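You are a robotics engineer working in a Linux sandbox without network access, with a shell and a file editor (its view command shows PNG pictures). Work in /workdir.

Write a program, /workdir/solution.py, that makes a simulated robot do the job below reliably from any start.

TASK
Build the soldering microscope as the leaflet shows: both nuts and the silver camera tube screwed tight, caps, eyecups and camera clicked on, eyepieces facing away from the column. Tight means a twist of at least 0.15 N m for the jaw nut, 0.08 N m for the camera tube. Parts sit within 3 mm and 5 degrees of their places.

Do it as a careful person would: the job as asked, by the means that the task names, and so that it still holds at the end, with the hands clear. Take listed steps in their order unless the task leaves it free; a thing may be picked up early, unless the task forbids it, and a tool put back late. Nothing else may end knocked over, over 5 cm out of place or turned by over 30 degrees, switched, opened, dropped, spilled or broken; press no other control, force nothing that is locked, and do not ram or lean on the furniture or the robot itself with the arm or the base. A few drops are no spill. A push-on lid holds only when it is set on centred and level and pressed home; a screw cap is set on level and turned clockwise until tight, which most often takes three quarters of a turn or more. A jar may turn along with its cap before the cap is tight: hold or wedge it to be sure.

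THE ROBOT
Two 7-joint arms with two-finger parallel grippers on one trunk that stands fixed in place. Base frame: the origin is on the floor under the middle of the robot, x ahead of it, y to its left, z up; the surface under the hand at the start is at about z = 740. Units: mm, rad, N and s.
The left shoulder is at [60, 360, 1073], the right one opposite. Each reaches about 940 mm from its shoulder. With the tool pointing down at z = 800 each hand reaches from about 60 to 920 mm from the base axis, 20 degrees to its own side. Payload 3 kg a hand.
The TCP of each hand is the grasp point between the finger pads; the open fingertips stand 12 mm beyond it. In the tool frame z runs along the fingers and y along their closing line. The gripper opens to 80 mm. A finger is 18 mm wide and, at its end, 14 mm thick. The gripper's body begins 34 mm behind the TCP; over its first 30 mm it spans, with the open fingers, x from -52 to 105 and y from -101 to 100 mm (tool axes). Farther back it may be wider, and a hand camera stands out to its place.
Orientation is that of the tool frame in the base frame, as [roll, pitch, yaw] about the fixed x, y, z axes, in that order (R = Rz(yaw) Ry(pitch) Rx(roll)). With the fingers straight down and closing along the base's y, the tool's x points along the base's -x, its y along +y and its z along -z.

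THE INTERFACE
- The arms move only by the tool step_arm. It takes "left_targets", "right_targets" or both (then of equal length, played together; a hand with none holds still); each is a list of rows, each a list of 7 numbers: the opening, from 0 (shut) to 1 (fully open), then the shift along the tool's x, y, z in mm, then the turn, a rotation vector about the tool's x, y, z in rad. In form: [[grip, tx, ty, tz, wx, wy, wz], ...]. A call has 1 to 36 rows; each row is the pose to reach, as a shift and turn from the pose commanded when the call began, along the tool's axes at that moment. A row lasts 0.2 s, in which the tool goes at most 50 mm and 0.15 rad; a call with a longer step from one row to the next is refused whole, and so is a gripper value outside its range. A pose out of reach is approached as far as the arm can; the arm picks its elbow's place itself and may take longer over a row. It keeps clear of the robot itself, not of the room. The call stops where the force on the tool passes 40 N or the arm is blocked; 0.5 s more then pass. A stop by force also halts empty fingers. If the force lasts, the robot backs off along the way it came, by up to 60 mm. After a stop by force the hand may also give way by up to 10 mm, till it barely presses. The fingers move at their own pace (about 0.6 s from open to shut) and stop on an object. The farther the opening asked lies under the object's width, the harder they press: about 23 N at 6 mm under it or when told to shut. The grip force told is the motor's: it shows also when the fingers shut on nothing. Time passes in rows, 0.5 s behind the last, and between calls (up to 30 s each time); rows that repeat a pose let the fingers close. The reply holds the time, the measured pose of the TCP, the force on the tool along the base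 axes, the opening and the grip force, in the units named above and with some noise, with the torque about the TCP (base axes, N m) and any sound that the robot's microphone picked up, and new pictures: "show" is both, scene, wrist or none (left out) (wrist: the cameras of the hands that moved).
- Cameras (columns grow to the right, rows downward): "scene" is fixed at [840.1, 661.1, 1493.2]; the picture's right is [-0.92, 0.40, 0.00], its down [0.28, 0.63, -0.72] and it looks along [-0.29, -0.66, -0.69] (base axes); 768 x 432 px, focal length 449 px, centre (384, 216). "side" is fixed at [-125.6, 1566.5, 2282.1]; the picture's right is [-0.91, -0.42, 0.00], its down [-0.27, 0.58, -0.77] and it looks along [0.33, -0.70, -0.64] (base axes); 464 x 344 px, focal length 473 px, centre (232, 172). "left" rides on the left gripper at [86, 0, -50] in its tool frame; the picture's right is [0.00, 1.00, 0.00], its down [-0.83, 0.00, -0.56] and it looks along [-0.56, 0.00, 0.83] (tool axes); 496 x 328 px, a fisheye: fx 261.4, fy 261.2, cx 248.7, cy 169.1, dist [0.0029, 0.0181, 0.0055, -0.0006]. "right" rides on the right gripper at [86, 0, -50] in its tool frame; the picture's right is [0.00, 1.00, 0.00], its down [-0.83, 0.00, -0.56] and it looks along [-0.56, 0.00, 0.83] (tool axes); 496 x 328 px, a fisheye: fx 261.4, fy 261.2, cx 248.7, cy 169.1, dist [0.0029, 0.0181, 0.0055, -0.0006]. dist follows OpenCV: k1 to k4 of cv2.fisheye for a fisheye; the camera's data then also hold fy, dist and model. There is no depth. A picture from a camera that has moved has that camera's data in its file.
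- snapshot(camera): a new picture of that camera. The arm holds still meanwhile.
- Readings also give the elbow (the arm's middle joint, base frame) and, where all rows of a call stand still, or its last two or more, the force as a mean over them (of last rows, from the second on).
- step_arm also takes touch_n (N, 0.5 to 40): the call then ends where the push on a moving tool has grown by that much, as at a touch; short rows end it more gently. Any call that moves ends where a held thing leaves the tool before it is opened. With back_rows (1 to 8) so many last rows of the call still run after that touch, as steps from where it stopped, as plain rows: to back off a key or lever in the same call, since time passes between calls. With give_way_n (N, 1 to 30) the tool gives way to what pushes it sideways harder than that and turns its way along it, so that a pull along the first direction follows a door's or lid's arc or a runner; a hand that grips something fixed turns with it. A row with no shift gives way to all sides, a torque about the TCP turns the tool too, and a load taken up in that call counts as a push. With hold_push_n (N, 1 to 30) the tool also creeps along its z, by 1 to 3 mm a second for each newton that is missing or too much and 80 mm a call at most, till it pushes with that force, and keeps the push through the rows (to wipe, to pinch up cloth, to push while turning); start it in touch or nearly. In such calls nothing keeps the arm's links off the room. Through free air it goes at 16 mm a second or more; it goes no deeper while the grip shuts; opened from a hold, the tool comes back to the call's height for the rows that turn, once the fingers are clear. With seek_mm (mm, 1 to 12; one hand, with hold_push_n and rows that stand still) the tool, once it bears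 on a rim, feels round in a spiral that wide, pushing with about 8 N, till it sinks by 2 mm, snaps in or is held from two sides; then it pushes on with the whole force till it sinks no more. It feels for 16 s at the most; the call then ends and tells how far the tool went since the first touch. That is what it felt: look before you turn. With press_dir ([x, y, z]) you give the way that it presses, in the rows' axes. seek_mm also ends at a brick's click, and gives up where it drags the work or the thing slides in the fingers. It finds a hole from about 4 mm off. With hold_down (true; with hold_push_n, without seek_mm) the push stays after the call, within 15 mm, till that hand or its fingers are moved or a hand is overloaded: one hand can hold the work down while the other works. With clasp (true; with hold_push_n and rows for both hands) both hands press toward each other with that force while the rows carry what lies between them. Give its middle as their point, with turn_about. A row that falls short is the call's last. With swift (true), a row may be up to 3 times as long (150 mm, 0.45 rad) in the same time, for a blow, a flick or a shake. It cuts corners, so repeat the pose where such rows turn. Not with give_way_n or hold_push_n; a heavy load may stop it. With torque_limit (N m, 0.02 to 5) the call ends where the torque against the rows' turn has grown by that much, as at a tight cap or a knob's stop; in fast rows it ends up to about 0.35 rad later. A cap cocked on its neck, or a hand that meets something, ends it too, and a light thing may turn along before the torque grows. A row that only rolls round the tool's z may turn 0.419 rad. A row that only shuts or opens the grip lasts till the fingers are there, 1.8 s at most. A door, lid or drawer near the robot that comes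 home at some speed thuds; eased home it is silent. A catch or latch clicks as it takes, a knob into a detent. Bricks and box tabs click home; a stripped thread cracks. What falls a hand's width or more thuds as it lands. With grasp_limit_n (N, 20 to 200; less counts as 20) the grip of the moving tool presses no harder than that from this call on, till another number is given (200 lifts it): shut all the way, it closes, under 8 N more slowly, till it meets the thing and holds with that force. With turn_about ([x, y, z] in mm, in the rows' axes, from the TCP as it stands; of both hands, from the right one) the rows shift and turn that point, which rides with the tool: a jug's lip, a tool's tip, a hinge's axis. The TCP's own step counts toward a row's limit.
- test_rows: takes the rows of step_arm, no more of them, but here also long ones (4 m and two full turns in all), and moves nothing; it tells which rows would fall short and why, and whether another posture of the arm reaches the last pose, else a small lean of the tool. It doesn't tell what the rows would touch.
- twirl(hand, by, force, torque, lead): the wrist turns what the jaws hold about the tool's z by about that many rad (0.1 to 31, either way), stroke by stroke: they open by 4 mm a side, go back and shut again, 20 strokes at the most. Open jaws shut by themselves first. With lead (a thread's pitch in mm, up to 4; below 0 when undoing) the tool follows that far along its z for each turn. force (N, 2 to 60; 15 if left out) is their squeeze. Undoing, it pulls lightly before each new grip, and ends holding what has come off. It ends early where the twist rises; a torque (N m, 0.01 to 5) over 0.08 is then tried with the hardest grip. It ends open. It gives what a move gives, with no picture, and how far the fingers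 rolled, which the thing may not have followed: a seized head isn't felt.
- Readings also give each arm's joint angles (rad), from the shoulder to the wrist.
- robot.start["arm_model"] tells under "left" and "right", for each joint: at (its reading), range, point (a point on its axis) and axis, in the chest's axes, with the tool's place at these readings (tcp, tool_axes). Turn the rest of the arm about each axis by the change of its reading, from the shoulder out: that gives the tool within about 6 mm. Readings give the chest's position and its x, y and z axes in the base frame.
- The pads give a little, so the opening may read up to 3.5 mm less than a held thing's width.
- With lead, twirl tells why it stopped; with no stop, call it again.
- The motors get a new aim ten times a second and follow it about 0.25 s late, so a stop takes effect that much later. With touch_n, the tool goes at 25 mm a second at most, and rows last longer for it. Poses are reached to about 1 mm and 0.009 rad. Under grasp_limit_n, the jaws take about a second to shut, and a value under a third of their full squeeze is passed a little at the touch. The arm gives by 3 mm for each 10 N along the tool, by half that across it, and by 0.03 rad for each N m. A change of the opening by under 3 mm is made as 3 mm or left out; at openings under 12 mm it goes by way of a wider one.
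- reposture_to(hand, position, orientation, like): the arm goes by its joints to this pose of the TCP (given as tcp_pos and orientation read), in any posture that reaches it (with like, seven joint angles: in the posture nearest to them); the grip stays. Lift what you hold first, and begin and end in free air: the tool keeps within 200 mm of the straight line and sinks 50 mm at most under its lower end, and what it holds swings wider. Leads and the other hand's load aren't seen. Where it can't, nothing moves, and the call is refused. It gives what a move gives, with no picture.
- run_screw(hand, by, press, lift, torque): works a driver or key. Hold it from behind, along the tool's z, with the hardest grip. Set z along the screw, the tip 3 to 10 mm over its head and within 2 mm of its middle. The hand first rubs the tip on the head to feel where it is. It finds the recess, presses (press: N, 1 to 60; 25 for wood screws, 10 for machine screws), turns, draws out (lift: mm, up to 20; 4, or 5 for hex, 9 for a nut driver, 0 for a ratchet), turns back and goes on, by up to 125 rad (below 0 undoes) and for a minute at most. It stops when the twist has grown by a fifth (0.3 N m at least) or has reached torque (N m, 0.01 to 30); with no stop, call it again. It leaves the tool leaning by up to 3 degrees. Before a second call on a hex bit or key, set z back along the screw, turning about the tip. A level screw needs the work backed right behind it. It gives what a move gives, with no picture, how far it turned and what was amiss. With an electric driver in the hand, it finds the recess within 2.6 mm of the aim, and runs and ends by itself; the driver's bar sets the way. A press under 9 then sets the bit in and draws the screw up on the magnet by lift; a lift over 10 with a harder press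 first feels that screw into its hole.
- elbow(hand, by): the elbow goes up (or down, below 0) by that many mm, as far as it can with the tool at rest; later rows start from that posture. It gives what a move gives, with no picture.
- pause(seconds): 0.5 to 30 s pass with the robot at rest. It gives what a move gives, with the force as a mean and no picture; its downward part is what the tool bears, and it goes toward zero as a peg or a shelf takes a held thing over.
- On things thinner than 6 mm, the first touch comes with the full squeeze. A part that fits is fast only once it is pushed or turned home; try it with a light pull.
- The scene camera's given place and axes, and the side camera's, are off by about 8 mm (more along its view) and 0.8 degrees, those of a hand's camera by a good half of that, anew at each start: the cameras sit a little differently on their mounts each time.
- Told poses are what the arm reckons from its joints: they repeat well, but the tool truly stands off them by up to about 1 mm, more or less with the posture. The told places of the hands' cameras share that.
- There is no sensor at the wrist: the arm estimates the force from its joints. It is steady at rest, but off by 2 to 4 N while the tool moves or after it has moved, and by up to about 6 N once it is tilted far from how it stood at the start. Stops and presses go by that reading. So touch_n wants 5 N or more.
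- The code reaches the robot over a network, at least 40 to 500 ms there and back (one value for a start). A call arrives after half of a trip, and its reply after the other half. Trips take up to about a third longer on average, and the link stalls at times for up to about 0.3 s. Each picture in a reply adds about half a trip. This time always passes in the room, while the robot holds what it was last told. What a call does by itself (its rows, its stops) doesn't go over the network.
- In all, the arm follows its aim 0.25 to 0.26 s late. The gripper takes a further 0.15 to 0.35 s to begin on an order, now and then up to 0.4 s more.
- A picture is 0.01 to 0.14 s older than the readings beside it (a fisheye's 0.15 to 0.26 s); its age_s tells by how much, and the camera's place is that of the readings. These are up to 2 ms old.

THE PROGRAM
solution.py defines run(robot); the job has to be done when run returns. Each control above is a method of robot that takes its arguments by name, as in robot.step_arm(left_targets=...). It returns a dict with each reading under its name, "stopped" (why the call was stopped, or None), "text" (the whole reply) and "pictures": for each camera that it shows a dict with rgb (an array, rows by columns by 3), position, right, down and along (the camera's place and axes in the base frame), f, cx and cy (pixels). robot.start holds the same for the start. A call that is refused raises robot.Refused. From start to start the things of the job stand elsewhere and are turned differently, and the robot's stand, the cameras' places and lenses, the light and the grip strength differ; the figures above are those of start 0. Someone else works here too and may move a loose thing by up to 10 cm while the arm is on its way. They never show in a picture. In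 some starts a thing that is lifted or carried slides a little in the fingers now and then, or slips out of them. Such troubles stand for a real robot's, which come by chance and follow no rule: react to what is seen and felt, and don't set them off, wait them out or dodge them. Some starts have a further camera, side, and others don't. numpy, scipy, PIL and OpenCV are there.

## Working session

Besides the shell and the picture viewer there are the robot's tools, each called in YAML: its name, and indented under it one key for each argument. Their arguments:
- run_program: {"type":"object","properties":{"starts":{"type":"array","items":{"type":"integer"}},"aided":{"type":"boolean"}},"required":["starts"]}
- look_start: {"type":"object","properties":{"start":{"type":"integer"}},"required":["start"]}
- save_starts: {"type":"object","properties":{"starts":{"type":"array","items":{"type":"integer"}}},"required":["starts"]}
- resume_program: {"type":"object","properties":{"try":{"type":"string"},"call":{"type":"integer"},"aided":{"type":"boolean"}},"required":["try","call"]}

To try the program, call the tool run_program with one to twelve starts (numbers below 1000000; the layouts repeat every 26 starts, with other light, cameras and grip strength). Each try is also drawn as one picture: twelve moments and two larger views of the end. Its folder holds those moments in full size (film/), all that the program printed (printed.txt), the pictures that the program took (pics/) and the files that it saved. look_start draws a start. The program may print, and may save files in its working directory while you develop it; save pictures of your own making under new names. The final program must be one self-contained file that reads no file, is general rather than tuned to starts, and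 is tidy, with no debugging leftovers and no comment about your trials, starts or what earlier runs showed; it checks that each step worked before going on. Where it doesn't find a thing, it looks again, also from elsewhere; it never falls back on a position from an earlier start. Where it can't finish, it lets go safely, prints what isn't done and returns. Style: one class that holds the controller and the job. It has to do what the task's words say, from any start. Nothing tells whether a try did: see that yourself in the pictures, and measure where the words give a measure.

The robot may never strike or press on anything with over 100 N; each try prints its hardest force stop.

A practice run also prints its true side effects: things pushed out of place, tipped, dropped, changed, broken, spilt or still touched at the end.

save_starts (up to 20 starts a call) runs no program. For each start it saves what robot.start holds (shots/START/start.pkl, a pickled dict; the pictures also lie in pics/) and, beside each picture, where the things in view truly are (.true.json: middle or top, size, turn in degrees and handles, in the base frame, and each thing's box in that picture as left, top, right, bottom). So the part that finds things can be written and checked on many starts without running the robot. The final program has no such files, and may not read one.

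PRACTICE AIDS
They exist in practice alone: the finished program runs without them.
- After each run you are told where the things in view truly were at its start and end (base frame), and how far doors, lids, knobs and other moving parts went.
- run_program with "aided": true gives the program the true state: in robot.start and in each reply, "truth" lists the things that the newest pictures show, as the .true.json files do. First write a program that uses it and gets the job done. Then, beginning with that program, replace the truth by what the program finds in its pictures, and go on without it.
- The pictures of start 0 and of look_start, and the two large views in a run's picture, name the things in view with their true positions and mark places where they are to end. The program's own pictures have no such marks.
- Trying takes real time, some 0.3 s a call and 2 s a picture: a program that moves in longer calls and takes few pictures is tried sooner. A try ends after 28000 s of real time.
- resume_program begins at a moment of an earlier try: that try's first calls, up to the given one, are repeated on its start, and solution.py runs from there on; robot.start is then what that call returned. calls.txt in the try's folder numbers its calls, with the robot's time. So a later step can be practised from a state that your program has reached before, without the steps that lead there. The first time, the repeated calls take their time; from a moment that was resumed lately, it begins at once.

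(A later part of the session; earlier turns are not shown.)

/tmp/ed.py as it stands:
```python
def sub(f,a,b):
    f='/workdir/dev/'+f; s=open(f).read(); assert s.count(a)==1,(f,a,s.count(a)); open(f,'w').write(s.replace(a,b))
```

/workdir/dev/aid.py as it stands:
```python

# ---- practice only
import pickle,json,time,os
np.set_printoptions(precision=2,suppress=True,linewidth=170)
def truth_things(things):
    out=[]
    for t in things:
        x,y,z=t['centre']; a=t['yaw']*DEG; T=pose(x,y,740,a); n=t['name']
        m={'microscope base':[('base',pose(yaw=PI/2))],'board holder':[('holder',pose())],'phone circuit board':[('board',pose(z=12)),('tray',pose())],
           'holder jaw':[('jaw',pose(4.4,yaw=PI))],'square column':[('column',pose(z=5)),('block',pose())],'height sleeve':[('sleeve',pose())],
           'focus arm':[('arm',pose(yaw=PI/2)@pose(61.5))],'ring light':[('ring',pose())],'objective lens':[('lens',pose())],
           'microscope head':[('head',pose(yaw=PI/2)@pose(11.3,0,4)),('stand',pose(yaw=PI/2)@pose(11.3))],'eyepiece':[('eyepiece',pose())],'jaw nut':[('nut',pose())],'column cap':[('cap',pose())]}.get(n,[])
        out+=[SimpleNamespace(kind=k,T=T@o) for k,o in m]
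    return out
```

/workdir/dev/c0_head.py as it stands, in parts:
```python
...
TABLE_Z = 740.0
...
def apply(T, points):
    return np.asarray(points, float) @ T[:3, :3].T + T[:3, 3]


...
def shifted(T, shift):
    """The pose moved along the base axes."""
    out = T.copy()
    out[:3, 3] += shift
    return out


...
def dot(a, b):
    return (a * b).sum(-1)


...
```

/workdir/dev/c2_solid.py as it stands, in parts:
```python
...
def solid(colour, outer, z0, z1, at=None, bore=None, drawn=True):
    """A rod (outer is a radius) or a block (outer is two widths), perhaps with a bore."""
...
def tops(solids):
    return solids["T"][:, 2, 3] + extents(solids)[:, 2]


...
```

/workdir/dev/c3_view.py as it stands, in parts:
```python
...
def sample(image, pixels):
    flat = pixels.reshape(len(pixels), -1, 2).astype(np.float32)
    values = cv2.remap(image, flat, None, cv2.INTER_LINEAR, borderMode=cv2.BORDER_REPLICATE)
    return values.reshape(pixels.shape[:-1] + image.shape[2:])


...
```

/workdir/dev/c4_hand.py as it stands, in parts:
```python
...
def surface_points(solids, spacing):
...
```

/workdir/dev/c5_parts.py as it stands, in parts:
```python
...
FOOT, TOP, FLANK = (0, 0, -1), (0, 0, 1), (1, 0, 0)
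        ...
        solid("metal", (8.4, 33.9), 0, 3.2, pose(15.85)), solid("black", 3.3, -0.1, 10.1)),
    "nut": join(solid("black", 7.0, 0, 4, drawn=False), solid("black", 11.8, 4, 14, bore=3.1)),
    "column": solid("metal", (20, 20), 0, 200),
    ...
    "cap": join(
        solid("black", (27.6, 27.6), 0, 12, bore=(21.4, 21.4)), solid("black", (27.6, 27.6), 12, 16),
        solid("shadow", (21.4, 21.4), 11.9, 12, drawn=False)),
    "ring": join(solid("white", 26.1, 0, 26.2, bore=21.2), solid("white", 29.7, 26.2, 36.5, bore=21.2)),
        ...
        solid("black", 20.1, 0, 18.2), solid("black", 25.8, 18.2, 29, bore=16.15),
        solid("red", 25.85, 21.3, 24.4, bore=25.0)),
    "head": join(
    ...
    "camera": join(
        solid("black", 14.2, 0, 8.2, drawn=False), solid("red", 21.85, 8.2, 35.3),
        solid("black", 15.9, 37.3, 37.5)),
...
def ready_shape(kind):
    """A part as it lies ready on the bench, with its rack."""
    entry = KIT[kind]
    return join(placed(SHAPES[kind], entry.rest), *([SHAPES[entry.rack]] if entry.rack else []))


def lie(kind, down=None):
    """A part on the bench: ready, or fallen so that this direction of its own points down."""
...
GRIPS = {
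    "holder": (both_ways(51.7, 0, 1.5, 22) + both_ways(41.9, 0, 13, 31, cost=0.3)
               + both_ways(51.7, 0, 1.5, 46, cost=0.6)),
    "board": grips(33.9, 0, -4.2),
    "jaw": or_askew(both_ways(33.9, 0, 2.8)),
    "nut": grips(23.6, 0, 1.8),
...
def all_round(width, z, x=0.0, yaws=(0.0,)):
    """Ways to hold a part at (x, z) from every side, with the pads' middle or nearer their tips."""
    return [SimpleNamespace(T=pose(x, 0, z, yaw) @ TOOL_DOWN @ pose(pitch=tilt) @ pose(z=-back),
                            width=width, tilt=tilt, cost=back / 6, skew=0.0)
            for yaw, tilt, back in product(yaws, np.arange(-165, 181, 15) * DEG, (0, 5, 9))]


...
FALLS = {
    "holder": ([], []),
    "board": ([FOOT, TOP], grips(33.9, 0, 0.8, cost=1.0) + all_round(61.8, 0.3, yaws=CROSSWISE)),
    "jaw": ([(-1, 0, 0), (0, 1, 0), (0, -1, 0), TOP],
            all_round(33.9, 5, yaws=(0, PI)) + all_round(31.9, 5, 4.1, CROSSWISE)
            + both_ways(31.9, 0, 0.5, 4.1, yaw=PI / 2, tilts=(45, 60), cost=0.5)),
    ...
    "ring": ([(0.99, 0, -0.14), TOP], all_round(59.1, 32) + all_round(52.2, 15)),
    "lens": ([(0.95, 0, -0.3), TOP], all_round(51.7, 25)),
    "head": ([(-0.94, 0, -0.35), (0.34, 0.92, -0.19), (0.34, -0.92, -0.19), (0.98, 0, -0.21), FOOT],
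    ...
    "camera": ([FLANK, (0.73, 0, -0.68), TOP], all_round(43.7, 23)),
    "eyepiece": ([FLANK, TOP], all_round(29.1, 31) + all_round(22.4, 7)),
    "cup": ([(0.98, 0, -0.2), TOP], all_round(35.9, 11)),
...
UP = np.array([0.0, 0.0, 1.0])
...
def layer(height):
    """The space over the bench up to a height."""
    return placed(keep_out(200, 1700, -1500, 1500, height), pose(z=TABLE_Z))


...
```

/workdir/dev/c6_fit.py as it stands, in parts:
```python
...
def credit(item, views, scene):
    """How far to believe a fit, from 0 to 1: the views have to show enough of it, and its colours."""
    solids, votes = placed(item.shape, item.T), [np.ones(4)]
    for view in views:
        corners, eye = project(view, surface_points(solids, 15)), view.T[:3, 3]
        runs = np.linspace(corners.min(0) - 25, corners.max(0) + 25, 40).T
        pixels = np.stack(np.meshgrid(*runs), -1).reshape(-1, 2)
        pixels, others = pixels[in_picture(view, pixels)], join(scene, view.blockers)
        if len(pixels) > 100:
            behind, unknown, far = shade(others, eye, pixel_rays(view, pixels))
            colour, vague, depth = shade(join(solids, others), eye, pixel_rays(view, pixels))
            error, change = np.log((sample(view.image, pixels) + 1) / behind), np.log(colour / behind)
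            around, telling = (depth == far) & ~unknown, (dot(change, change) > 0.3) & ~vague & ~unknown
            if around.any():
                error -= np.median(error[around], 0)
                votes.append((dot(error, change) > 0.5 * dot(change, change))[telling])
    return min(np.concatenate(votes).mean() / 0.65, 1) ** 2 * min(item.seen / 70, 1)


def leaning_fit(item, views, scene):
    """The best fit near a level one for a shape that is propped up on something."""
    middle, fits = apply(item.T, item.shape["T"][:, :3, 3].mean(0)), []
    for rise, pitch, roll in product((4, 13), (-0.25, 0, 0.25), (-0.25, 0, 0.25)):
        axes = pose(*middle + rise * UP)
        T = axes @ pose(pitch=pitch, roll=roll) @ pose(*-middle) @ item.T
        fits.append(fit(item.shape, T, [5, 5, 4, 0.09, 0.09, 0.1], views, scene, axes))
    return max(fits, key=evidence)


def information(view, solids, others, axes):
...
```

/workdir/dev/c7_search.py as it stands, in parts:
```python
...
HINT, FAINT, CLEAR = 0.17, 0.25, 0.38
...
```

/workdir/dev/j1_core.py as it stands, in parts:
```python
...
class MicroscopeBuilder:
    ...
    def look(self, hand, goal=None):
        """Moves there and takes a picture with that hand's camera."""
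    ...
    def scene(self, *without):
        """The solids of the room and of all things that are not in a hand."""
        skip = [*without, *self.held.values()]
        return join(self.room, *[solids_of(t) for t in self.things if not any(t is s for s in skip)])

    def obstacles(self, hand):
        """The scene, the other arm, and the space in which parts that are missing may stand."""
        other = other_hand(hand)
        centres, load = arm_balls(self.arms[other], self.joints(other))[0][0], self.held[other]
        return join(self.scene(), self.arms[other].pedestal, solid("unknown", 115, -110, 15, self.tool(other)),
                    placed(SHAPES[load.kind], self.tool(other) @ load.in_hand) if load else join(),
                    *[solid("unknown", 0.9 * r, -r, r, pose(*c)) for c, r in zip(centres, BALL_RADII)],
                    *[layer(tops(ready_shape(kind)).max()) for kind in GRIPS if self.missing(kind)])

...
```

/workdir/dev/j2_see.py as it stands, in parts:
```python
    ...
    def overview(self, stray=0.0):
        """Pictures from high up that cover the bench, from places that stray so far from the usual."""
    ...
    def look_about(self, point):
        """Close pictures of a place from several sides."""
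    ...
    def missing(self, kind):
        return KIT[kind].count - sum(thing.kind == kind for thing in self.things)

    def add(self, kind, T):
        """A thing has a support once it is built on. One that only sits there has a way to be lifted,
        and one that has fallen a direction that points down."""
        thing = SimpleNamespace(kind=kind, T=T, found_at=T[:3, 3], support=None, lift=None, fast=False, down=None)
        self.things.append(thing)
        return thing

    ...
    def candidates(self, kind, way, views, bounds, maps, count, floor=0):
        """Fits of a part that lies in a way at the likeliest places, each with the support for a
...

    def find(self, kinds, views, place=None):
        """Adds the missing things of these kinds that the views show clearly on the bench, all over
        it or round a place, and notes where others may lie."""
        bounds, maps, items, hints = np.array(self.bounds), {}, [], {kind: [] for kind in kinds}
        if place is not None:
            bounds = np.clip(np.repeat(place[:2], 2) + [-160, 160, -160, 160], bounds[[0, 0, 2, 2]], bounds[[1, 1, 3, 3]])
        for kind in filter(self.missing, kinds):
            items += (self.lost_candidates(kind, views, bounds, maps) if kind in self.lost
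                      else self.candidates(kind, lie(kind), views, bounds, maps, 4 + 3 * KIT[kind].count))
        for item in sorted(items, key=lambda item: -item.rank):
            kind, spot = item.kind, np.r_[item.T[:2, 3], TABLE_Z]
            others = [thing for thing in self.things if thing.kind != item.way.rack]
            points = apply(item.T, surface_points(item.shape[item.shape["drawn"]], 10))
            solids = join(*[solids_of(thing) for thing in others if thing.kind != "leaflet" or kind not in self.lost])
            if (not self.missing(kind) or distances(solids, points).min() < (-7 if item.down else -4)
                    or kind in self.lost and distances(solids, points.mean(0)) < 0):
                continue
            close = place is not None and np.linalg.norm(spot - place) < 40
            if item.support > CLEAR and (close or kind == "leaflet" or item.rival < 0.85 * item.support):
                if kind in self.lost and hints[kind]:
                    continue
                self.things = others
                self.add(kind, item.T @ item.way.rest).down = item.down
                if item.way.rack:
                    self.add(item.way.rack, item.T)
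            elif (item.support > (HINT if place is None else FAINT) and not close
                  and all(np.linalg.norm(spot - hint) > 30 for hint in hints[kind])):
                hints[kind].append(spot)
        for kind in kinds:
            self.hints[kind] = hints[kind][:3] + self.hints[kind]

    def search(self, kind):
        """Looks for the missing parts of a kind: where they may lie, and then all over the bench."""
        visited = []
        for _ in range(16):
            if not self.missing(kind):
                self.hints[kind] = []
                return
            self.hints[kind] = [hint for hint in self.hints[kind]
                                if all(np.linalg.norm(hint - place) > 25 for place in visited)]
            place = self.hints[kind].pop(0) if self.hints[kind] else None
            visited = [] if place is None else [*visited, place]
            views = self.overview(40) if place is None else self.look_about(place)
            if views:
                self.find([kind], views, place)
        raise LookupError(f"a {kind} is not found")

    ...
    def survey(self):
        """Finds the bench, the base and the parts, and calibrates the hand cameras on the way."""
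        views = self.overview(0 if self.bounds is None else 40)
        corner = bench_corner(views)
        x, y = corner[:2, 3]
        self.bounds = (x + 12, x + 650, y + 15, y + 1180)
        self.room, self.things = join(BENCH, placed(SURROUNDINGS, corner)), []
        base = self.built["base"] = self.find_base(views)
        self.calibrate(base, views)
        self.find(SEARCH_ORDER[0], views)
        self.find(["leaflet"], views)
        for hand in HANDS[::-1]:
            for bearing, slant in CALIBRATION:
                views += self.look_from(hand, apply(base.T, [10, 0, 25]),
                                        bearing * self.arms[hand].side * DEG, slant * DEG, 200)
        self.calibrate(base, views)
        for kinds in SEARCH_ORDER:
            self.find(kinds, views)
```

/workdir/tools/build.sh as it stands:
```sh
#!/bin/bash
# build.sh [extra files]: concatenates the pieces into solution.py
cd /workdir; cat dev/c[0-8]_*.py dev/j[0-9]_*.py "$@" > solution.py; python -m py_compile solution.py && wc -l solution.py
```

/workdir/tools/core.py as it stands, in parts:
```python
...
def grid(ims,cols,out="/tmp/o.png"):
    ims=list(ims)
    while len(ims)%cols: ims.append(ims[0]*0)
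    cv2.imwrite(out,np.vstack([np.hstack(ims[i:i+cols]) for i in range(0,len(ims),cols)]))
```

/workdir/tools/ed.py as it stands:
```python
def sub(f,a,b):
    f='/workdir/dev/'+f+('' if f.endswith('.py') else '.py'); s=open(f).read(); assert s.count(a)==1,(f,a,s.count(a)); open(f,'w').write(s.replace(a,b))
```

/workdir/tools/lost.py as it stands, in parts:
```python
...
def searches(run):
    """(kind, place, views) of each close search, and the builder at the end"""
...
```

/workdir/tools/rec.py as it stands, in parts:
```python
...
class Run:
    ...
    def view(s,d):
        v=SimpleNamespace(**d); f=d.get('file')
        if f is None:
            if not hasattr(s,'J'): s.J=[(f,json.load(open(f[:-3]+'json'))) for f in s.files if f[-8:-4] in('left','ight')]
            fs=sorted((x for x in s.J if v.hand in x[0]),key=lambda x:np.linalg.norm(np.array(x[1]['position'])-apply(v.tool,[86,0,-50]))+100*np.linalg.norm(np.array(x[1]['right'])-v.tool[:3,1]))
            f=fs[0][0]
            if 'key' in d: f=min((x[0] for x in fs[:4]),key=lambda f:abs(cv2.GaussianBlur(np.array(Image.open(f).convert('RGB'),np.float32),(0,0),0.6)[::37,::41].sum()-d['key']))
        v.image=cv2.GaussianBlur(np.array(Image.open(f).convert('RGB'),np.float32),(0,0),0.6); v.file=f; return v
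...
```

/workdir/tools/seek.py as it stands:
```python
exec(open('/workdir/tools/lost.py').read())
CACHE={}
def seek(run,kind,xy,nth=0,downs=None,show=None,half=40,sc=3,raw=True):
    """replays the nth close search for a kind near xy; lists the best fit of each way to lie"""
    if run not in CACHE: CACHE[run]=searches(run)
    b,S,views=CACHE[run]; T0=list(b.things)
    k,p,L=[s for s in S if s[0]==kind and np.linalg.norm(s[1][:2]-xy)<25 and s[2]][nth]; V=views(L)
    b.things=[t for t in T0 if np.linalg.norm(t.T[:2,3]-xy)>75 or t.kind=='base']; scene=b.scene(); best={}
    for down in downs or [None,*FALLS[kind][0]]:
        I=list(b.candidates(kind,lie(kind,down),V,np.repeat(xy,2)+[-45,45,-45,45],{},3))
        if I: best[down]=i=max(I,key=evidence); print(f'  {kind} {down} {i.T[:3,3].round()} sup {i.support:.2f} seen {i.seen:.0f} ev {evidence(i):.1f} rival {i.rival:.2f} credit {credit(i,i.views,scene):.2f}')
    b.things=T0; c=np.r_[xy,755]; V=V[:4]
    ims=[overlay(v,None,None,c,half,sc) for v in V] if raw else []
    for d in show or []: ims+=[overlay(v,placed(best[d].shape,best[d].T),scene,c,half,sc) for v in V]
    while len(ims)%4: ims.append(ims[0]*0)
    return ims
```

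```bash
cd /workdir; export OMP_NUM_THREADS=1 OPENBLAS_NUM_THREADS=1; mkdir -p bak/src_037; cp dev/*.py bak/src_037/
cat > /tmp/e.py <<'EOF'
exec(open('tools/ed.py').read())
sub('c5_parts','''solid("black", 14.2, 0, 8.2, drawn=False), solid("red", 21.85, 8.2, 35.3),''','''solid("black", 16, 0, 8.2, bore=9.3, drawn=False), solid("red", 21.85, 8.2, 35.3),''')
sub('c5_parts','''solid("red", 25.85, 21.3, 24.4, bore=25.0)),''','''solid("red", 25.85, 21.3, 24.4, bore=25.0), solid("glass", 16.8, -0.1, 0, drawn=False)),''')
sub('c5_parts','''solid("black", 7.0, 0, 4, drawn=False)''','''solid("black", 7.0, 0, 4, bore=3.1, drawn=False)''')
sub('c5_parts','''all_round(22.4, 7)''','''all_round(22.4, 3)''')
sub('c5_parts','''all_round(51.7, 25)''','''all_round(51.7, 23)''')
sub('c6_fit','''error, change = np.log((sample(view.image, pixels) + 1) / behind), np.log(colour / behind)
            around, telling = (depth == far) & ~unknown, (dot(change, change) > 0.3) & ~vague & ~unknown''','''error, change = np.log((sample(view.image, pixels) + 1) / behind), np.minimum(np.log(colour / behind), 0)
            around, telling = (depth == far) & ~unknown, (dot(change, change) > 0.8) & ~vague & ~unknown''')
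EOF
python /tmp/e.py; tools/build.sh dev/aid.py dev/log.py
cat > /tmp/t.py <<'EOF'
exec(open('/workdir/tools/seek.py').read())
ims=[]
print('jaw'); ims+=seek('037_start0','jaw',np.array([405,261]),show=[(0,1,0)],half=30,sc=4)
print('cap'); ims+=seek('037_start0','cap',np.array([510,-358]),show=[TOP],half=30,sc=4)
grid(ims,4)
for k,xy in(('lens',(387,-9)),('camera',(567,-371)),('eyepiece',(507,-220)),('ring',(432,-220)),('ring',(520,-194))):
    print(k); seek('037_start2',k,np.array(xy))
EOF
python /tmp/t.py
```

```text
2473 solution.py
jaw
  jaw None [404. 264. 740.] sup 0.34 seen 261 ev 5.5 rival 0.32 credit 1.00
  jaw (-1, 0, 0) [402. 245. 738.] sup 0.14 seen 230 ev 2.2 rival 0.13 credit 0.33
  jaw (0, 1, 0) [398. 240. 738.] sup 0.13 seen 157 ev 1.7 rival 0.09 credit 0.29
  jaw (0, -1, 0) [399. 240. 738.] sup 0.16 seen 158 ev 2.0 rival 0.13 credit 0.26
  jaw (0, 0, 1) [404. 260. 739.] sup 0.52 seen 190 ev 7.1 rival 0.39 credit 1.00
cap
  cap None [ 511. -357.  740.] sup 0.63 seen 172 ev 8.2 rival 0.00 credit 1.00
  cap (1, 0, 0) [ 505. -356.  739.] sup 0.28 seen 185 ev 3.8 rival 0.28 credit 1.00
  cap (0, 0, 1) [ 511. -357.  740.] sup 0.49 seen 263 ev 8.0 rival 0.00 credit 1.00
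lens
  lens None [389. -16. 740.] sup 0.16 seen 445 ev 3.4 rival 0.00 credit 0.43
  lens (0.95, 0, -0.3) [385. -12. 738.] sup 0.13 seen 547 ev 3.0 rival 0.09 credit 0.38
  lens (0, 0, 1) [388. -10. 739.] sup 0.62 seen 502 ev 13.9 rival 0.00 credit 1.00
camera
  camera None [ 567. -370.  739.] sup 0.24 seen 482 ev 5.3 rival 0.00 credit 1.00
  camera (1, 0, 0) [ 564. -371.  739.] sup 0.18 seen 421 ev 3.8 rival 0.12 credit 1.00
  camera (0.73, 0, -0.68) [ 574. -372.  741.] sup 0.13 seen 475 ev 2.9 rival 0.10 credit 1.00
  camera (0, 0, 1) [ 567. -370.  739.] sup 0.49 seen 520 ev 11.2 rival 0.00 credit 1.00
eyepiece
  eyepiece None [ 507. -220.  740.] sup 0.18 seen 360 ev 3.5 rival 0.00 credit 0.12
  eyepiece (1, 0, 0) [ 512. -218.  740.] sup 0.13 seen 307 ev 2.2 rival 0.12 credit 0.44
  eyepiece (0, 0, 1) [ 507. -220.  738.] sup 0.58 seen 292 ev 9.9 rival 0.00 credit 1.00
ring
  ring None [ 432. -220.  740.] sup 0.38 seen 596 ev 9.3 rival 0.00 credit 1.00
  ring (0.99, 0, -0.14) [ 433. -227.  738.] sup 0.13 seen 456 ev 2.8 rival 0.12 credit 1.00
  ring (0, 0, 1) [ 432. -220.  739.] sup 0.45 seen 718 ev 12.1 rival 0.00 credit 1.00
ring
  ring None [ 519. -194.  740.] sup 0.11 seen 562 ev 2.7 rival 0.00 credit 1.00
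  ring (0.99, 0, -0.14) [ 518. -198.  739.] sup 0.11 seen 440 ev 2.4 rival 0.11 credit 0.47
  ring (0, 0, 1) [ 515. -190.  740.] sup 0.10 seen 732 ev 2.6 rival 0.00 credit 1.00
```

```bash
cd /workdir; export OMP_NUM_THREADS=1 OPENBLAS_NUM_THREADS=1; cat runs/037_start0/printed.txt | cut -c1-600; cat runs/037_start2/printed.txt | cut -c1-600; grep -n -A3 "^\* SEARCH" runs/037_start2/trace.txt | grep -E "SEARCH" | head -40; grep -n "cand" runs/037_start2/trace.txt | grep ring | head -30 | cut -c1-200
```

```text
cup(0, 0, 1) #96 found (0, 0, 1) [ 509 -355  757] #104; H found None [465 335 740] #148; 
jaw(0, 0, 1) #177 found (0, 0, 1) [404 264 749] #194; H found None [524 395 740] #235; 
cap(0, 0, 1) #264 found None [ 510 -358  740] #272; 
jaw(0, 1, 0) #306 jaw FAILED a jaw is not found; 
cap(1, 0, 0) #585 cap FAILED a cap is not found; 
board(0, 0, 1) #918 found (0, 0, 1) [524 395 744] #928; H found None [412 152 752] #971; cup FAILED the cup is not where it was; 
EARCH ['cap'] [404. 257.]; #600 SEARCH ['cap'] [ 510. -358.]; #644 SEARCH ['cap'] [404. 260.]; #654 SEARCH ['cap'] [463. 323.]; #696 SEARCH ['cap'] [440. 246.]; #740 SEARCH ['cap'] [439. 246.]; #784 SEARCH ['cap'] [441. 240.]; #824 SEARCH ['cap'] [437. 246.]; #831 heard: thud; #834 SEARCH ['cap'] [398. 258.]; #874 SEARCH ['cap'] [436. 243.]; #904 ASIDE board [524. 395.]; #918 SEARCH ['board'] [525. 395.]; #936 slid board [-4  1  7]; #948 ASIDE board [411. 151.]; #961 SEARCH ['board'] [411. 151.]
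calls 977 clock 2671.9 cpu 762

lens(0, 0, 1) #112 found (0, 0, 1) [387  -9 769] #122; S lens FAILED no hand can get at the lens; 
camera(0, 0, 1) #153 found (0, 0, -1) [ 567 -371  733] #162; 
eyepiece(0, 0, 1) #195 found (0, 0, 1) [ 507 -220  786] #203; H eyepiece FAILED the eyepiece is not in the fingers; 
ring(0, 0, 1) #243 found (0, 0, 1) [ 432 -220  776] #253; H ring FAILED a ring is not found; 
nut(1, 0, 0) #617 found (1, 0, 0) [ 447 -258  752] #626; A found None [ 463 -372  740] #655; jaw FAILED no plan to topple; 
camera(1, 0, 0) #683 found (1, 0, 0) [ 445 -255  761] #692; A found None [ 391 -174  740] #720; lens FAILED no plan to topple; 
H ['ring', 'eyepiece'] [ 508. -205.]; #482 SEARCH ['ring', 'eyepiece'] [ 508. -205.]; #524 SEARCH ['ring', 'eyepiece'] [ 508. -205.]; #566 SEARCH ['ring', 'eyepiece'] [ 508. -205.]; #596 ASIDE nut [ 447. -258.]; #617 SEARCH ['eyepiece', 'nut'] [ 447. -264.]; #635 ASIDE nut [ 462. -370.]; #646 SEARCH ['eyepiece', 'nut'] [ 461. -369.]; #663 ASIDE camera [ 447. -299.]; #683 SEARCH ['camera', 'eyepiece'] [ 447. -278.]; #701 ASIDE camera [ 387. -175.]; #712 SEARCH ['camera', 'eyepiece'] [ 381. -175.]
calls 721 clock 1795.3 cpu 772
69:* SEARCH ['jaw'] [423. 372.]
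82:* SEARCH ['jaw'] [457. 310.]
92:* SEARCH ['jaw'] [404.  69.]
147:* SEARCH ['lens'] [387. -10.]
205:* SEARCH ['camera'] [ 567. -370.]
264:* SEARCH ['eyepiece'] [ 507. -220.]
333:* SEARCH ['ring', 'eyepiece'] [ 432. -220.]
409:* SEARCH ['ring', 'eyepiece'] [ 522. -190.]
419:* SEARCH ['ring', 'eyepiece'] [ 432. -220.]
464:* SEARCH ['ring', 'eyepiece'] [ 508. -205.]
474:* SEARCH ['ring', 'eyepiece'] [ 798. -450.]
516:* SEARCH ['ring', 'eyepiece'] [ 508. -205.]
526:* SEARCH ['ring', 'eyepiece'] [ 805. -452.]
568:* SEARCH ['ring', 'eyepiece'] [ 508. -205.]
613:* SEARCH ['ring', 'eyepiece'] [ 508. -205.]
658:* SEARCH ['ring', 'eyepiece'] [ 508. -205.]
703:* SEARCH ['ring', 'eyepiece'] [ 508. -205.]
776:* SEARCH ['eyepiece', 'nut'] [ 447. -264.]
818:* SEARCH ['eyepiece', 'nut'] [ 461. -369.]
876:* SEARCH ['camera', 'eyepiece'] [ 447. -278.]
919:* SEARCH ['camera', 'eyepiece'] [ 381. -175.]
61:  cand ring 414,-467,-0:0.74/297 487,-207,-1:0.14/400 380,-232,0:0.13/416
344:  cand ring 432,-220,-1d(0,0,1):0.45/731 362,-97,-2d(0.99,0,-0.14):0.04/228 463,-86,20d(0.99,0,-0.14):0.01/222 534,-99,0d(0.99,0,-0.14):0.01/154 483,-105,0d(0.99,0,-0.14):0.01/190
418:  cand ring 519,-193,-0:0.05/568 402,-62,19d(0.99,0,-0.14):0.04/152 502,-238,1d(0,0,1):0.02/720 396,-37,1d(0,0,1):0.01/215 388,-122,0d(0.99,0,-0.14):0.01/282
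428:  cand ring 357,-76,2d(0.99,0,-0.14):0.05/179 519,-193,-0:0.03/400 491,-248,-0d(0,0,1):0.02/702 479,-87,19d(0.99,0,-0.14):0.02/211 564,-103,0d(0.99,0,-0.14):0.01/84
463:  cand ring 508,-205,15d(0,0,-1):0.69/445 798,-450,24d(0.99,0,-0.14):0.25/142 520,-193,-0d(0,0,1):0.11/363 671,269,-1d(0,0,1):0.02/223 500,-233,0:0.02/455
473:  cand ring 518,-194,-0:0.04/558 399,-65,20d(0.99,0,-0.14):0.03/139 513,-240,1d(0,0,1):0.01/735 566,-93,1d(0.99,0,-0.14):0.01/230 404,-46,2d(0,0,1):0.01/213
481:  cand ring 798,-431,20d(0.99,0,-0.14):0.06/197 847,-497,-0d(0.99,0,-0.14):0.01/53 807,-478,20d(0.99,0,-0.14):0.01/172 884,-520,0d(0.99,0,-0.14):0.01/30 898,-500,-0:0.00/12
515:  cand ring 508,-205,14d(0,0,-1):0.68/427 805,-452,28d(0.99,0,-0.14):0.21/116 521,-194,0d(0,0,1):0.10/369 798,493,0d(0.99,0,-0.14):0.03/144 505,-230,-0d(0,0,1):0.03/379
525:  cand ring 514,-191,0d(0,0,1):0.04/757 512,-237,-0d(0,0,1):0.02/736 393,-67,20d(0.99,0,-0.14):0.01/122 403,-46,1d(0,0,1):0.01/218 571,-95,-1d(0.99,0,-0.14):0.01/232
533:  cand ring 809,-448,20d(0.99,0,-0.14):0.07/126 806,-475,39d(0.99,0,-0.14):0.06/148 847,-498,-0d(0.99,0,-0.14):0.01/57 899,-499,0:0.00/12 905,-541,1d(0.99,0,-0.14):0.00/27
567:  cand ring 508,-205,14d(0,0,-1):0.68/441 521,-192,-0d(0,0,1):0.10/346 710,490,1d(0.99,0,-0.14):0.09/180 800,488,-0d(0.99,0,-0.14):0.09/115 804,-449,20:0.06/162
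577:  cand ring 517,-193,-0:0.04/558 510,-244,-1d(0,0,1):0.01/713 565,-92,1d(0.99,0,-0.14):0.02/211 398,-68,20d(0.99,0,-0.14):0.01/161 404,-46,1d(0,0,1):0.01/216
612:  cand ring 508,-205,14d(0,0,-1):0.70/436 519,-192,-0d(0,0,1):0.11/377 708,493,1d(0.99,0,-0.14):0.09/257 752,489,0d(0.99,0,-0.14):0.08/187 505,-229,-0d(0,0,1):0.03/342
622:  cand ring 514,-191,1d(0,0,1):0.04/773 398,-65,21d(0.99,0,-0.14):0.03/141 501,-239,0d(0,0,1):0.01/729 569,-92,-0d(0.99,0,-0.14):0.02/205 384,-110,0d(0.99,0,-0.14):0.01/192
657:  cand ring 508,-205,14d(0,0,-1):0.68/425 806,-443,20d(0.99,0,-0.14):0.15/118 701,496,1d(0.99,0,-0.14):0.10/261 520,-193,0d(0,0,1):0.10/363 803,490,1d(0.99,0,-0.14):0.07/130
667:  cand ring 518,-194,-0:0.04/560 399,-65,20d(0.99,0,-0.14):0.03/139 512,-233,0:0.01/577 566,-94,1d(0.99,0,-0.14):0.02/215 403,-46,2d(0,0,1):0.01/218
702:  cand ring 508,-205,15d(0,0,-1):0.70/443 821,-464,36d(0.99,0,-0.14):0.27/117 703,494,1d(0.99,0,-0.14):0.08/237 810,-476,20d(0.99,0,-0.14):0.07/85 504,-232,0d(0,0,1):0.02/370
712:  cand ring 515,-191,2d(0,0,1):0.04/778 399,-66,21d(0.99,0,-0.14):0.02/141 511,-242,0d(0,0,1):0.02/738 565,-92,0d(0.99,0,-0.14):0.02/230 403,-45,1d(0,0,1):0.01/213
```

View /tmp/o.png

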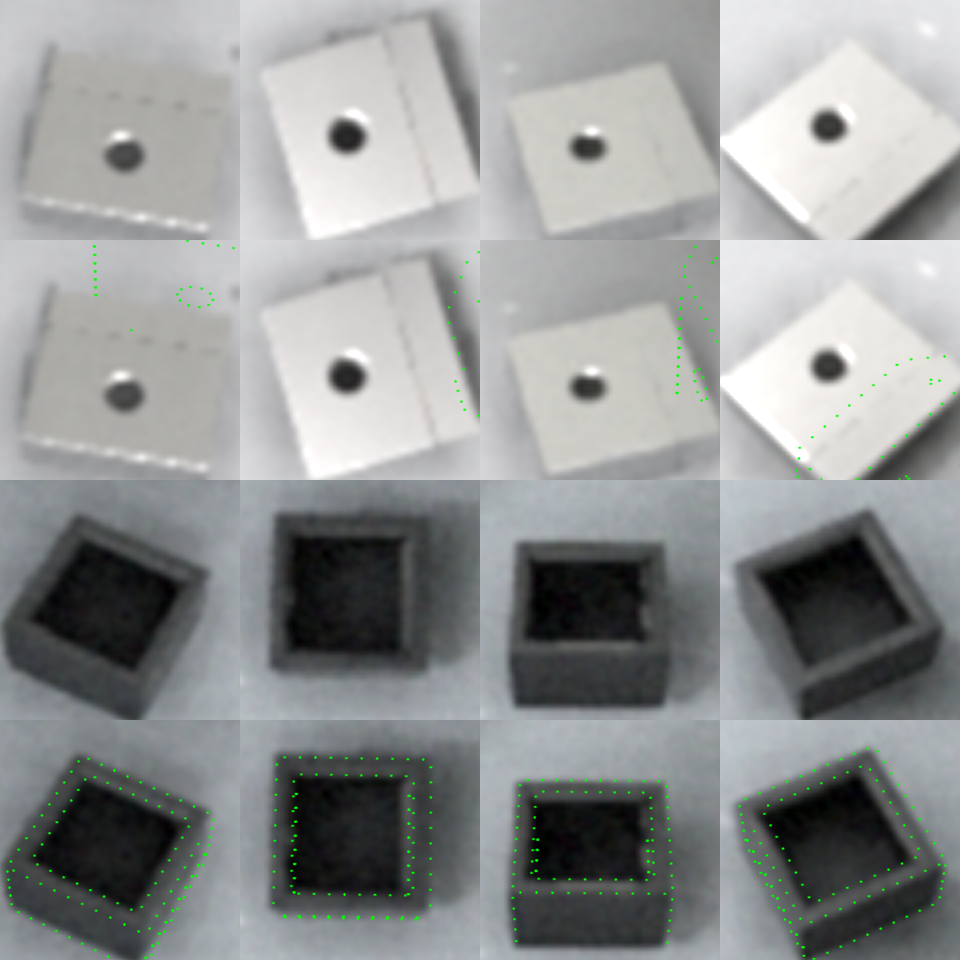

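```bash
cd /workdir; export OMP_NUM_THREADS=1 OPENBLAS_NUM_THREADS=1; 
cat > /tmp/e.py <<'EOF'
exec(open('tools/ed.py').read())
sub('c5_parts','''solid("black", (27.6, 27.6), 0, 12, bore=(21.4, 21.4)), solid("black", (27.6, 27.6), 12, 16),
        solid("shadow", (21.4, 21.4), 11.9, 12, drawn=False)),''','''solid("black", (27.6, 27.6), 0, 12, bore=(20.2, 20.2)), solid("black", (27.6, 27.6), 12, 16),
        solid("shadow", (20.2, 20.2), 11.9, 12, drawn=False)),''')
EOF
python /tmp/e.py; tools/build.sh dev/aid.py dev/log.py; grep -h "^calls" runs/035_*/printed.txt; grep -n "SEARCH \['jaw" runs/037_start0/trace.txt | head; 
cat > /tmp/t.py <<'EOF'
exec(open('/workdir/tools/seek.py').read())
ims=[]
print('jaw'); ims+=seek('037_start0','jaw',np.array([405,261]),1,show=[(0,1,0),(0,-1,0)],half=30,sc=4)
print('cap'); ims+=seek('037_start0','cap',np.array([510,-358]),show=[TOP],half=30,sc=4,raw=False)
grid(ims,4)
EOF
python /tmp/t.py
```

```text
2473 solution.py
calls 1150 clock 2519.4 cpu 289
calls 1385 clock 3078.8 cpu 307
calls 262 clock 657.5 cpu 1674
calls 882 clock 1640.7 cpu 240
70:* SEARCH ['jaw'] [537. 400.]
246:* SEARCH ['jaw'] [404. 256.]
306:* SEARCH ['jaw'] [524. 403.]
430:* SEARCH ['jaw'] [404. 256.]
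445:* SEARCH ['jaw'] [412. 158.]
455:* SEARCH ['jaw'] [524. 395.]
502:* SEARCH ['jaw'] [405. 260.]
516:* SEARCH ['jaw'] [550. 224.]
526:* SEARCH ['jaw'] [ 775. -537.]
534:* SEARCH ['jaw'] [ 789. -470.]
jaw
  jaw None [401. 241. 740.] sup 0.11 seen 258 ev 1.8 rival 0.06 credit 0.43
  jaw (-1, 0, 0) [407. 260. 741.] sup 0.21 seen 259 ev 3.4 rival 0.15 credit 0.12
  jaw (0, 1, 0) [404. 261. 741.] sup 0.35 seen 172 ev 4.5 rival 0.24 credit 0.47
  jaw (0, -1, 0) [406. 261. 740.] sup 0.29 seen 170 ev 3.8 rival 0.25 credit 0.52
  jaw (0, 0, 1) [408. 259. 740.] sup 0.12 seen 192 ev 1.6 rival 0.10 credit 0.11
cap
  cap None [ 511. -357.  740.] sup 0.63 seen 172 ev 8.2 rival 0.00 credit 1.00
  cap (1, 0, 0) [ 505. -356.  739.] sup 0.29 seen 175 ev 3.8 rival 0.28 credit 1.00
  cap (0, 0, 1) [ 511. -357.  739.] sup 0.48 seen 252 ev 7.7 rival 0.00 credit 1.00
```

View /tmp/o.png

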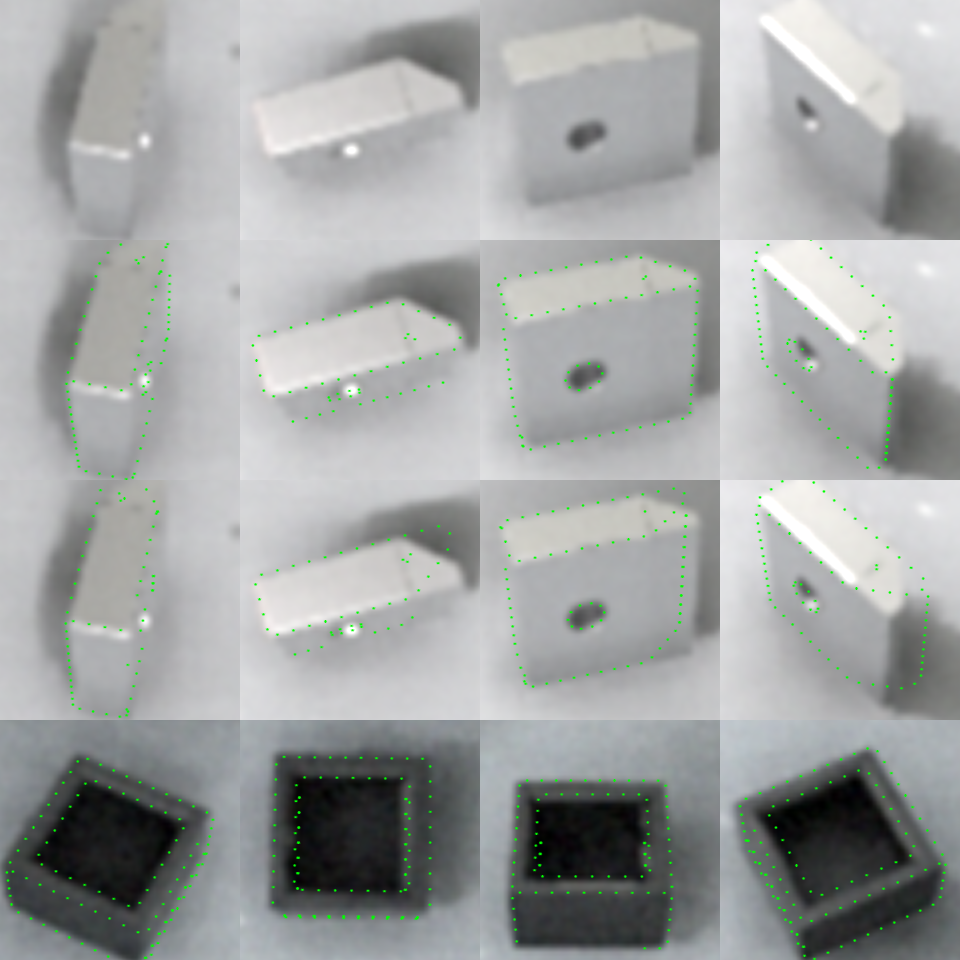

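```bash
cd /workdir; export OMP_NUM_THREADS=1 OPENBLAS_NUM_THREADS=1; 
cat > /tmp/t.py <<'EOF'
exec(open('/workdir/tools/seek.py').read())
b,S,views=searches('037_start0'); seen=[]
b.things=[t for t in b.things if t.T[0,3]<1500]
for k,p,L in S:
    if k=='jaw' and L and all(np.linalg.norm(p-q)>20 for q in seen):
        seen.append(p); V=views(L); sc=b.scene(); out=[]
        for down,floor in product([None,*FALLS['jaw'][0]],(0,20)):
            for i in b.candidates('jaw',lie('jaw',down),V,np.repeat(p[:2],2)+[-60,60,-60,60],{},2,floor):
                if np.linalg.norm(i.T[:2,3]-p[:2])<40: out.append((i.support*min(i.seen/70,1),credit(i,i.views,sc),down,i.T[:3,3].round()))
        out.sort(key=lambda x:-x[0]); print(p.round(),len(V),[(round(a,2),round(c,2),d) for a,c,d,_ in out[:2]],flush=True)
EOF
python /tmp/t.py
```

```text
[537. 400. 740.] 4 [(np.float64(0.52), 1, None), (np.float64(0.48), 1, (0, 0, 1))]
[404. 256. 740.] 4 [(np.float64(0.52), 1, (0, 0, 1)), (np.float64(0.34), 1, None)]
[412. 158. 740.] 4 [(np.float64(0.27), 1, (0, 0, 1)), (np.float64(0.25), 1, None)]
[550. 224. 740.] 4 [(np.float64(0.25), np.float64(0.17), (-1, 0, 0)), (np.float64(0.23), np.float64(0.22), (-1, 0, 0))]
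[ 775. -537.  740.] 2 [(np.float64(0.32), 1, (0, -1, 0)), (np.float64(0.3), np.float64(0.47), (-1, 0, 0))]
[ 789. -470.  740.] 3 [(np.float64(0.26), np.float64(0.22), (-1, 0, 0)), (np.float64(0.26), np.float64(0.19), (0, 1, 0))]
[538. 204. 740.] 4 [(np.float64(0.3), np.float64(0.15), None), (np.float64(0.23), 1, (0, -1, 0))]
[562. 243. 740.] 4 [(np.float64(0.22), 1, (-1, 0, 0)), (np.float64(0.2), np.float64(0.2), (-1, 0, 0))]
[514. 225. 740.] 4 [(np.float64(0.28), np.float64(0.15), (0, 1, 0)), (np.float64(0.25), np.float64(0.26), (0, 0, 1))]
[ 643. -118.  740.] 4 [(np.float64(0.19), 1, (-1, 0, 0)), (np.float64(0.16), np.float64(0.5), (0, 1, 0))]
```

```bash
cd /workdir; export OMP_NUM_THREADS=1 OPENBLAS_NUM_THREADS=1; cat dev/log.py | cut -c1-220
cat > /tmp/e.py <<'EOF'
exec(open('tools/ed.py').read())
sub('j2_see','''    def find(self, kinds, views, place=None):
        """Adds the missing things of these kinds that the views show clearly on the bench, all over
        it or round a place, and notes where others may lie."""''','''    def find(self, kinds, views, place=None, wary=True):
        """Adds the missing things of these kinds that the views show clearly on the bench, all over
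        it or round a place, and notes where others may lie. While wary, it takes a thing that
        might lie in another way only from a close look."""''')
sub('j2_see','''            if item.support > CLEAR and (close or kind == "leaflet" or item.rival < 0.85 * item.support):
                if kind in self.lost and hints[kind]:
                    continue
                self.things = others
                self.add(kind, item.T @ item.way.rest).down = item.down
''','''            if item.support > CLEAR and (close or not wary or item.rival < 0.85 * item.support):
                if kind in self.lost and hints[kind]:
                    continue
                self.things = others
                sunk = depth_in_bench(item) if item.down else 0
                self.add(kind, shifted(item.T, sunk * UP) @ item.way.rest).down = item.down
''')
sub('j2_see','''self.find(["leaflet"], views)''','''self.find(["leaflet"], views, wary=False)''')
sub('j2_see','''        visited = []
        for _ in range(16):''','''        visited, rounds = [], 0
        for _ in range(16):''')
sub('j2_see','''            visited = [] if place is None else [*visited, place]
            views = self.overview(40) if place is None else self.look_about(place)
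            if views:
                self.find([kind], views, place)''','''            visited, rounds = ([], rounds + 1) if place is None else ([*visited, place], rounds)
            views = self.overview(40) if place is None else self.look_about(place)
            if views:
                self.find([kind], views, place, wary=place is not None or rounds < 2)''')
sub('c6_fit','''def leaning_fit(item, views, scene):''','''def depth_in_bench(item):
    return max(TABLE_Z - apply(item.T, surface_points(item.shape, 5))[:, 2].min(), 0)


def leaning_fit(item, views, scene):''')
sub('c6_fit','''    return max(fits, key=evidence)

''','''    return max([item, *[each for each in fits if depth_in_bench(each) < 3]], key=evidence)

''')
sub('j1_core','''*[layer(tops(ready_shape(kind)).max()) for kind in GRIPS if self.missing(kind)])''','''*[layer(tops(ready_shape(kind)).max() + 25 * (kind in self.lost)) for kind in GRIPS if self.missing(kind)])''')
EOF
python /tmp/e.py; tools/build.sh dev/aid.py dev/log.py; python tools/falls.py 035_start113 lens nut cap eyepiece camera
```

```text
# ---- practice only: logging and checkpoints
import traceback,sys
REC=[]; TR=[]; NC=[0]; VERB=[False]; MB=MicroscopeBuilder; BRIEF=[]
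def _t(line): open('trace.txt','a').write(line+'\n')
def _note(self,*a):
    line=' '.join(str(x) for x in a); _t('* '+line)
    if a[0] in('TROUBLE','ASIDE','SEARCH','SCREWED') or VERB[0]: BRIEF.append(f'#{NC[0]} '+line)
MB.note=_note
_call=MB.call
def _c(self,control,**o):
    try: r=_call(self,control,**o)
    finally: NC[0]+=1
    if 'truth' in r and r['pictures']: TR.append((NC[0],r['truth'],[(t.kind,t.T.copy(),next((h for h in HANDS if self.held[h] is t),None),getattr(t,'in_hand',None)) for t in self.things],{h:self.tool(h) for h in HANDS}))
    h=o.get('hand') or ('left' if 'left_targets' in o else 'right')
    if control!='snapshot':
        t=r['text']; extra=' | '.join(l for l in t.split('\n') if not l.startswith(('left_','right_','left joints','right joints','clock','chest','Picture','picture')) and l.strip())
        _t(f"  #{NC[0]} {control[:5]} {h[0]} {[k for k in o if k not in('hand','left_targets','right_targets','position','orientation','like')]} p={np.array(r[h+'_tcp_pos'])} F={np.array(r[h+'_wrist_force'])} Tz={r[h+'_f
        if 'heard' in extra and 'snap' not in extra: BRIEF.append(f'#{NC[0]} '+extra[extra.index('heard'):][:30])
    return r
MB.call=_c
_look=MB.look
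def _l(self,hand,goal=None):
    v=_look(self,hand,goal); v.n=NC[0]; v.key=float(v.image[::37,::41].sum()); return v
MB.look=_l
_fit=fit
def fit(shape,T,doubt,views,scene,axes=None):
    it=_fit(shape,T,doubt,views,scene,axes); f=sys._getframe(1); loc=f.f_locals
    while f.f_code.co_name in('sight','sight_head','<genexpr>','locate','trial'): f=f.f_back
    who=f.f_code.co_name
    if who not in('candidates','lost_candidates','leaning_fit') and not (who=='gauge' and doubt[0]==3 and it.support<0.4):
        kind=[k for k in SHAPES if SHAPES[k] is shape]; kind=kind[0] if kind else '+'.join(t.kind for t in loc.get('things',[]))
        REC.append(dict(who=who,kind=kind,shape=shape,T0=T,T=it.T,doubt=doubt,axes=axes,scene=scene,support=it.support,call=NC[0],views=[{k:x for k,x in vars(v).items() if k not in('image','layers')} for v in views]))
        _t(f"  [{len(REC)-1}] {who} {kind} sup {it.support:.2f} seen {it.seen:.0f} move {it.move*[1,1,1,57,57,57]} err {it.error[:3]}")
    return it
def _wrap(name,before=None,after=None):
    old=getattr(MB,name)
    def new(self,*a,**k):
        if before: before(self,*a,**k)
        r=old(self,*a,**k)
        return after(self,r,*a,**k) if after else r
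    setattr(MB,name,new)
def _cands(self,r,kind,*a):
    r=list(r)
    if kind not in self.lost or len(a)==3: _t(f'  cand {kind} '+' '.join(f'{i.T[0,3]:.0f},{i.T[1,3]:.0f},{i.T[2,3]-740:.0f}{"d"+str(i.down) if i.down else ""}:{i.support:.2f}/{i.seen:.0f}'.replace(', ',',') for i in sort
    return r
_wrap('candidates',after=_cands); _wrap('lost_candidates',after=_cands)
_wrap('pick',lambda b,p:b.note('pick',p.thing.kind,p.thing.T[:3,3],p.take.hand,round(p.take.grip.tilt/DEG),p.take.grip.T[:3,3],p.take.grip.skew,round(p.take.cost,1),round(p.put.cost,1)))
_wrap('set_down',lambda b,s:b.note('ASIDE',b.held[s.hand].kind,s.T[:2,3].round()))
_wrap('look_about',lambda b,p:b.note('SEARCH',[k for k in KIT if b.missing(k)],p[:2].round()))
_wrap('persist',lambda b,f,*a:save(b,a[0].name if a else f.__name__))
def _short(self,r,hand,step,seat,stray):
    self.note('inserted',r,to_twist(inverse(self.built[step.support].T@seat)@self.tool(hand)@self.held[hand].in_hand)*[1,1,1,57,57,57],self.sounds)
    if not r: BRIEF.append(f'#{NC[0]} not in: {step.name}')
    return r
_wrap('insert',after=_short)
_gauge=MB.gauge
def _g(self,hand,views):
    t=self.held[hand]; a=t.in_hand.copy(); r=_gauge(self,hand,views); d=to_twist(t.in_hand@inverse(a))
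    if np.linalg.norm(d[:3])>1 or np.linalg.norm(d[3:])>0.03: _t(f'* slid {t.kind} {(d*[1,1,1,57,57,57]).round(1)[[0,2,4]]}')
    if np.linalg.norm(d[:3])>5 or np.linalg.norm(d[3:])>0.1: BRIEF.append(f'#{NC[0]} slid {t.kind} {(d*[1,1,1,57,57,57]).round(0).astype(int)[[0,2,4]]}')
    return r
MB.gauge=_g
def save(b,name):
    pickle.dump(({k:v for k,v in vars(b).items() if k not in('robot',)}|{'now':{k:v for k,v in b.now.items() if k not in('pictures','truth')}},NC[0]),open(f'ck_{name.replace(" ","_")}.pkl','wb')); _t(f"== before {name} c
def load(robot,path):
    b=MB.__new__(MB); d,NC[0]=pickle.load(open(path,'rb')); vars(b).update(d); b.robot=robot; b.now=d.get('now',{})|dict(robot.start); b.sounds=[]
    b.lost=d.get('lost',set())
    for t in b.things: t.down=getattr(t,'down',None); t.found_at=getattr(t,'found_at',t.T[:3,3])
    return b
def finish(b):
    save(b,'end'); pickle.dump(REC,open('rec.pkl','wb')); pickle.dump(TR,open('truth.pkl','wb')); open('brief.txt','w').write('; '.join(BRIEF)); print('; '.join(BRIEF)[-500:]); print('calls',NC[0],'clock',b.now['clock'],
def guarded(b,f):
    try: f()
    except Exception: traceback.print_exc(file=sys.stdout)
    finish(b)
def run(robot):
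    b=MB(robot); guarded(b,b.build)
def resume(robot,run,name,last=None):
    import glob
    b=load(robot,glob.glob(f'/workdir/runs/{run}_*')[0]+f'/ck_{name.replace(" ","_")}.pkl'); names=[s.name for s in STEPS]
    def go():
        for st in STEPS[names.index(name) if name in names else 0:names.index(last)+1 if last else None]: b.persist(b.do,st)
    guarded(b,go)
2479 solution.py
nut (1,0,0) Sr-90/-90:3.9 Hr135/0:1.9 ok0.9 52s | T FAIL 36s
cap (1,0,0) Al-45/-45:3.5 ok0.9 1s | T Hl180/0:1.0 ok0.9 9s
lens (0.95,0,-0.3) Ar-45/-45:2.2 ok0.7 4s | T Hr180/0:0.6 ok0.6 39s
camera (1,0,0) Al75/75:5.0 ok0.1 4s | (0.73,0,-0.68) Ar45/45:2.9 ok0.1 11s | T Hr180/0:0.4 ok0.1 52s
eyepiece (1,0,0) Ar60/60:5.1 ok0.2 5s | T Hl180/0:0.2 ok0.2 74s
```

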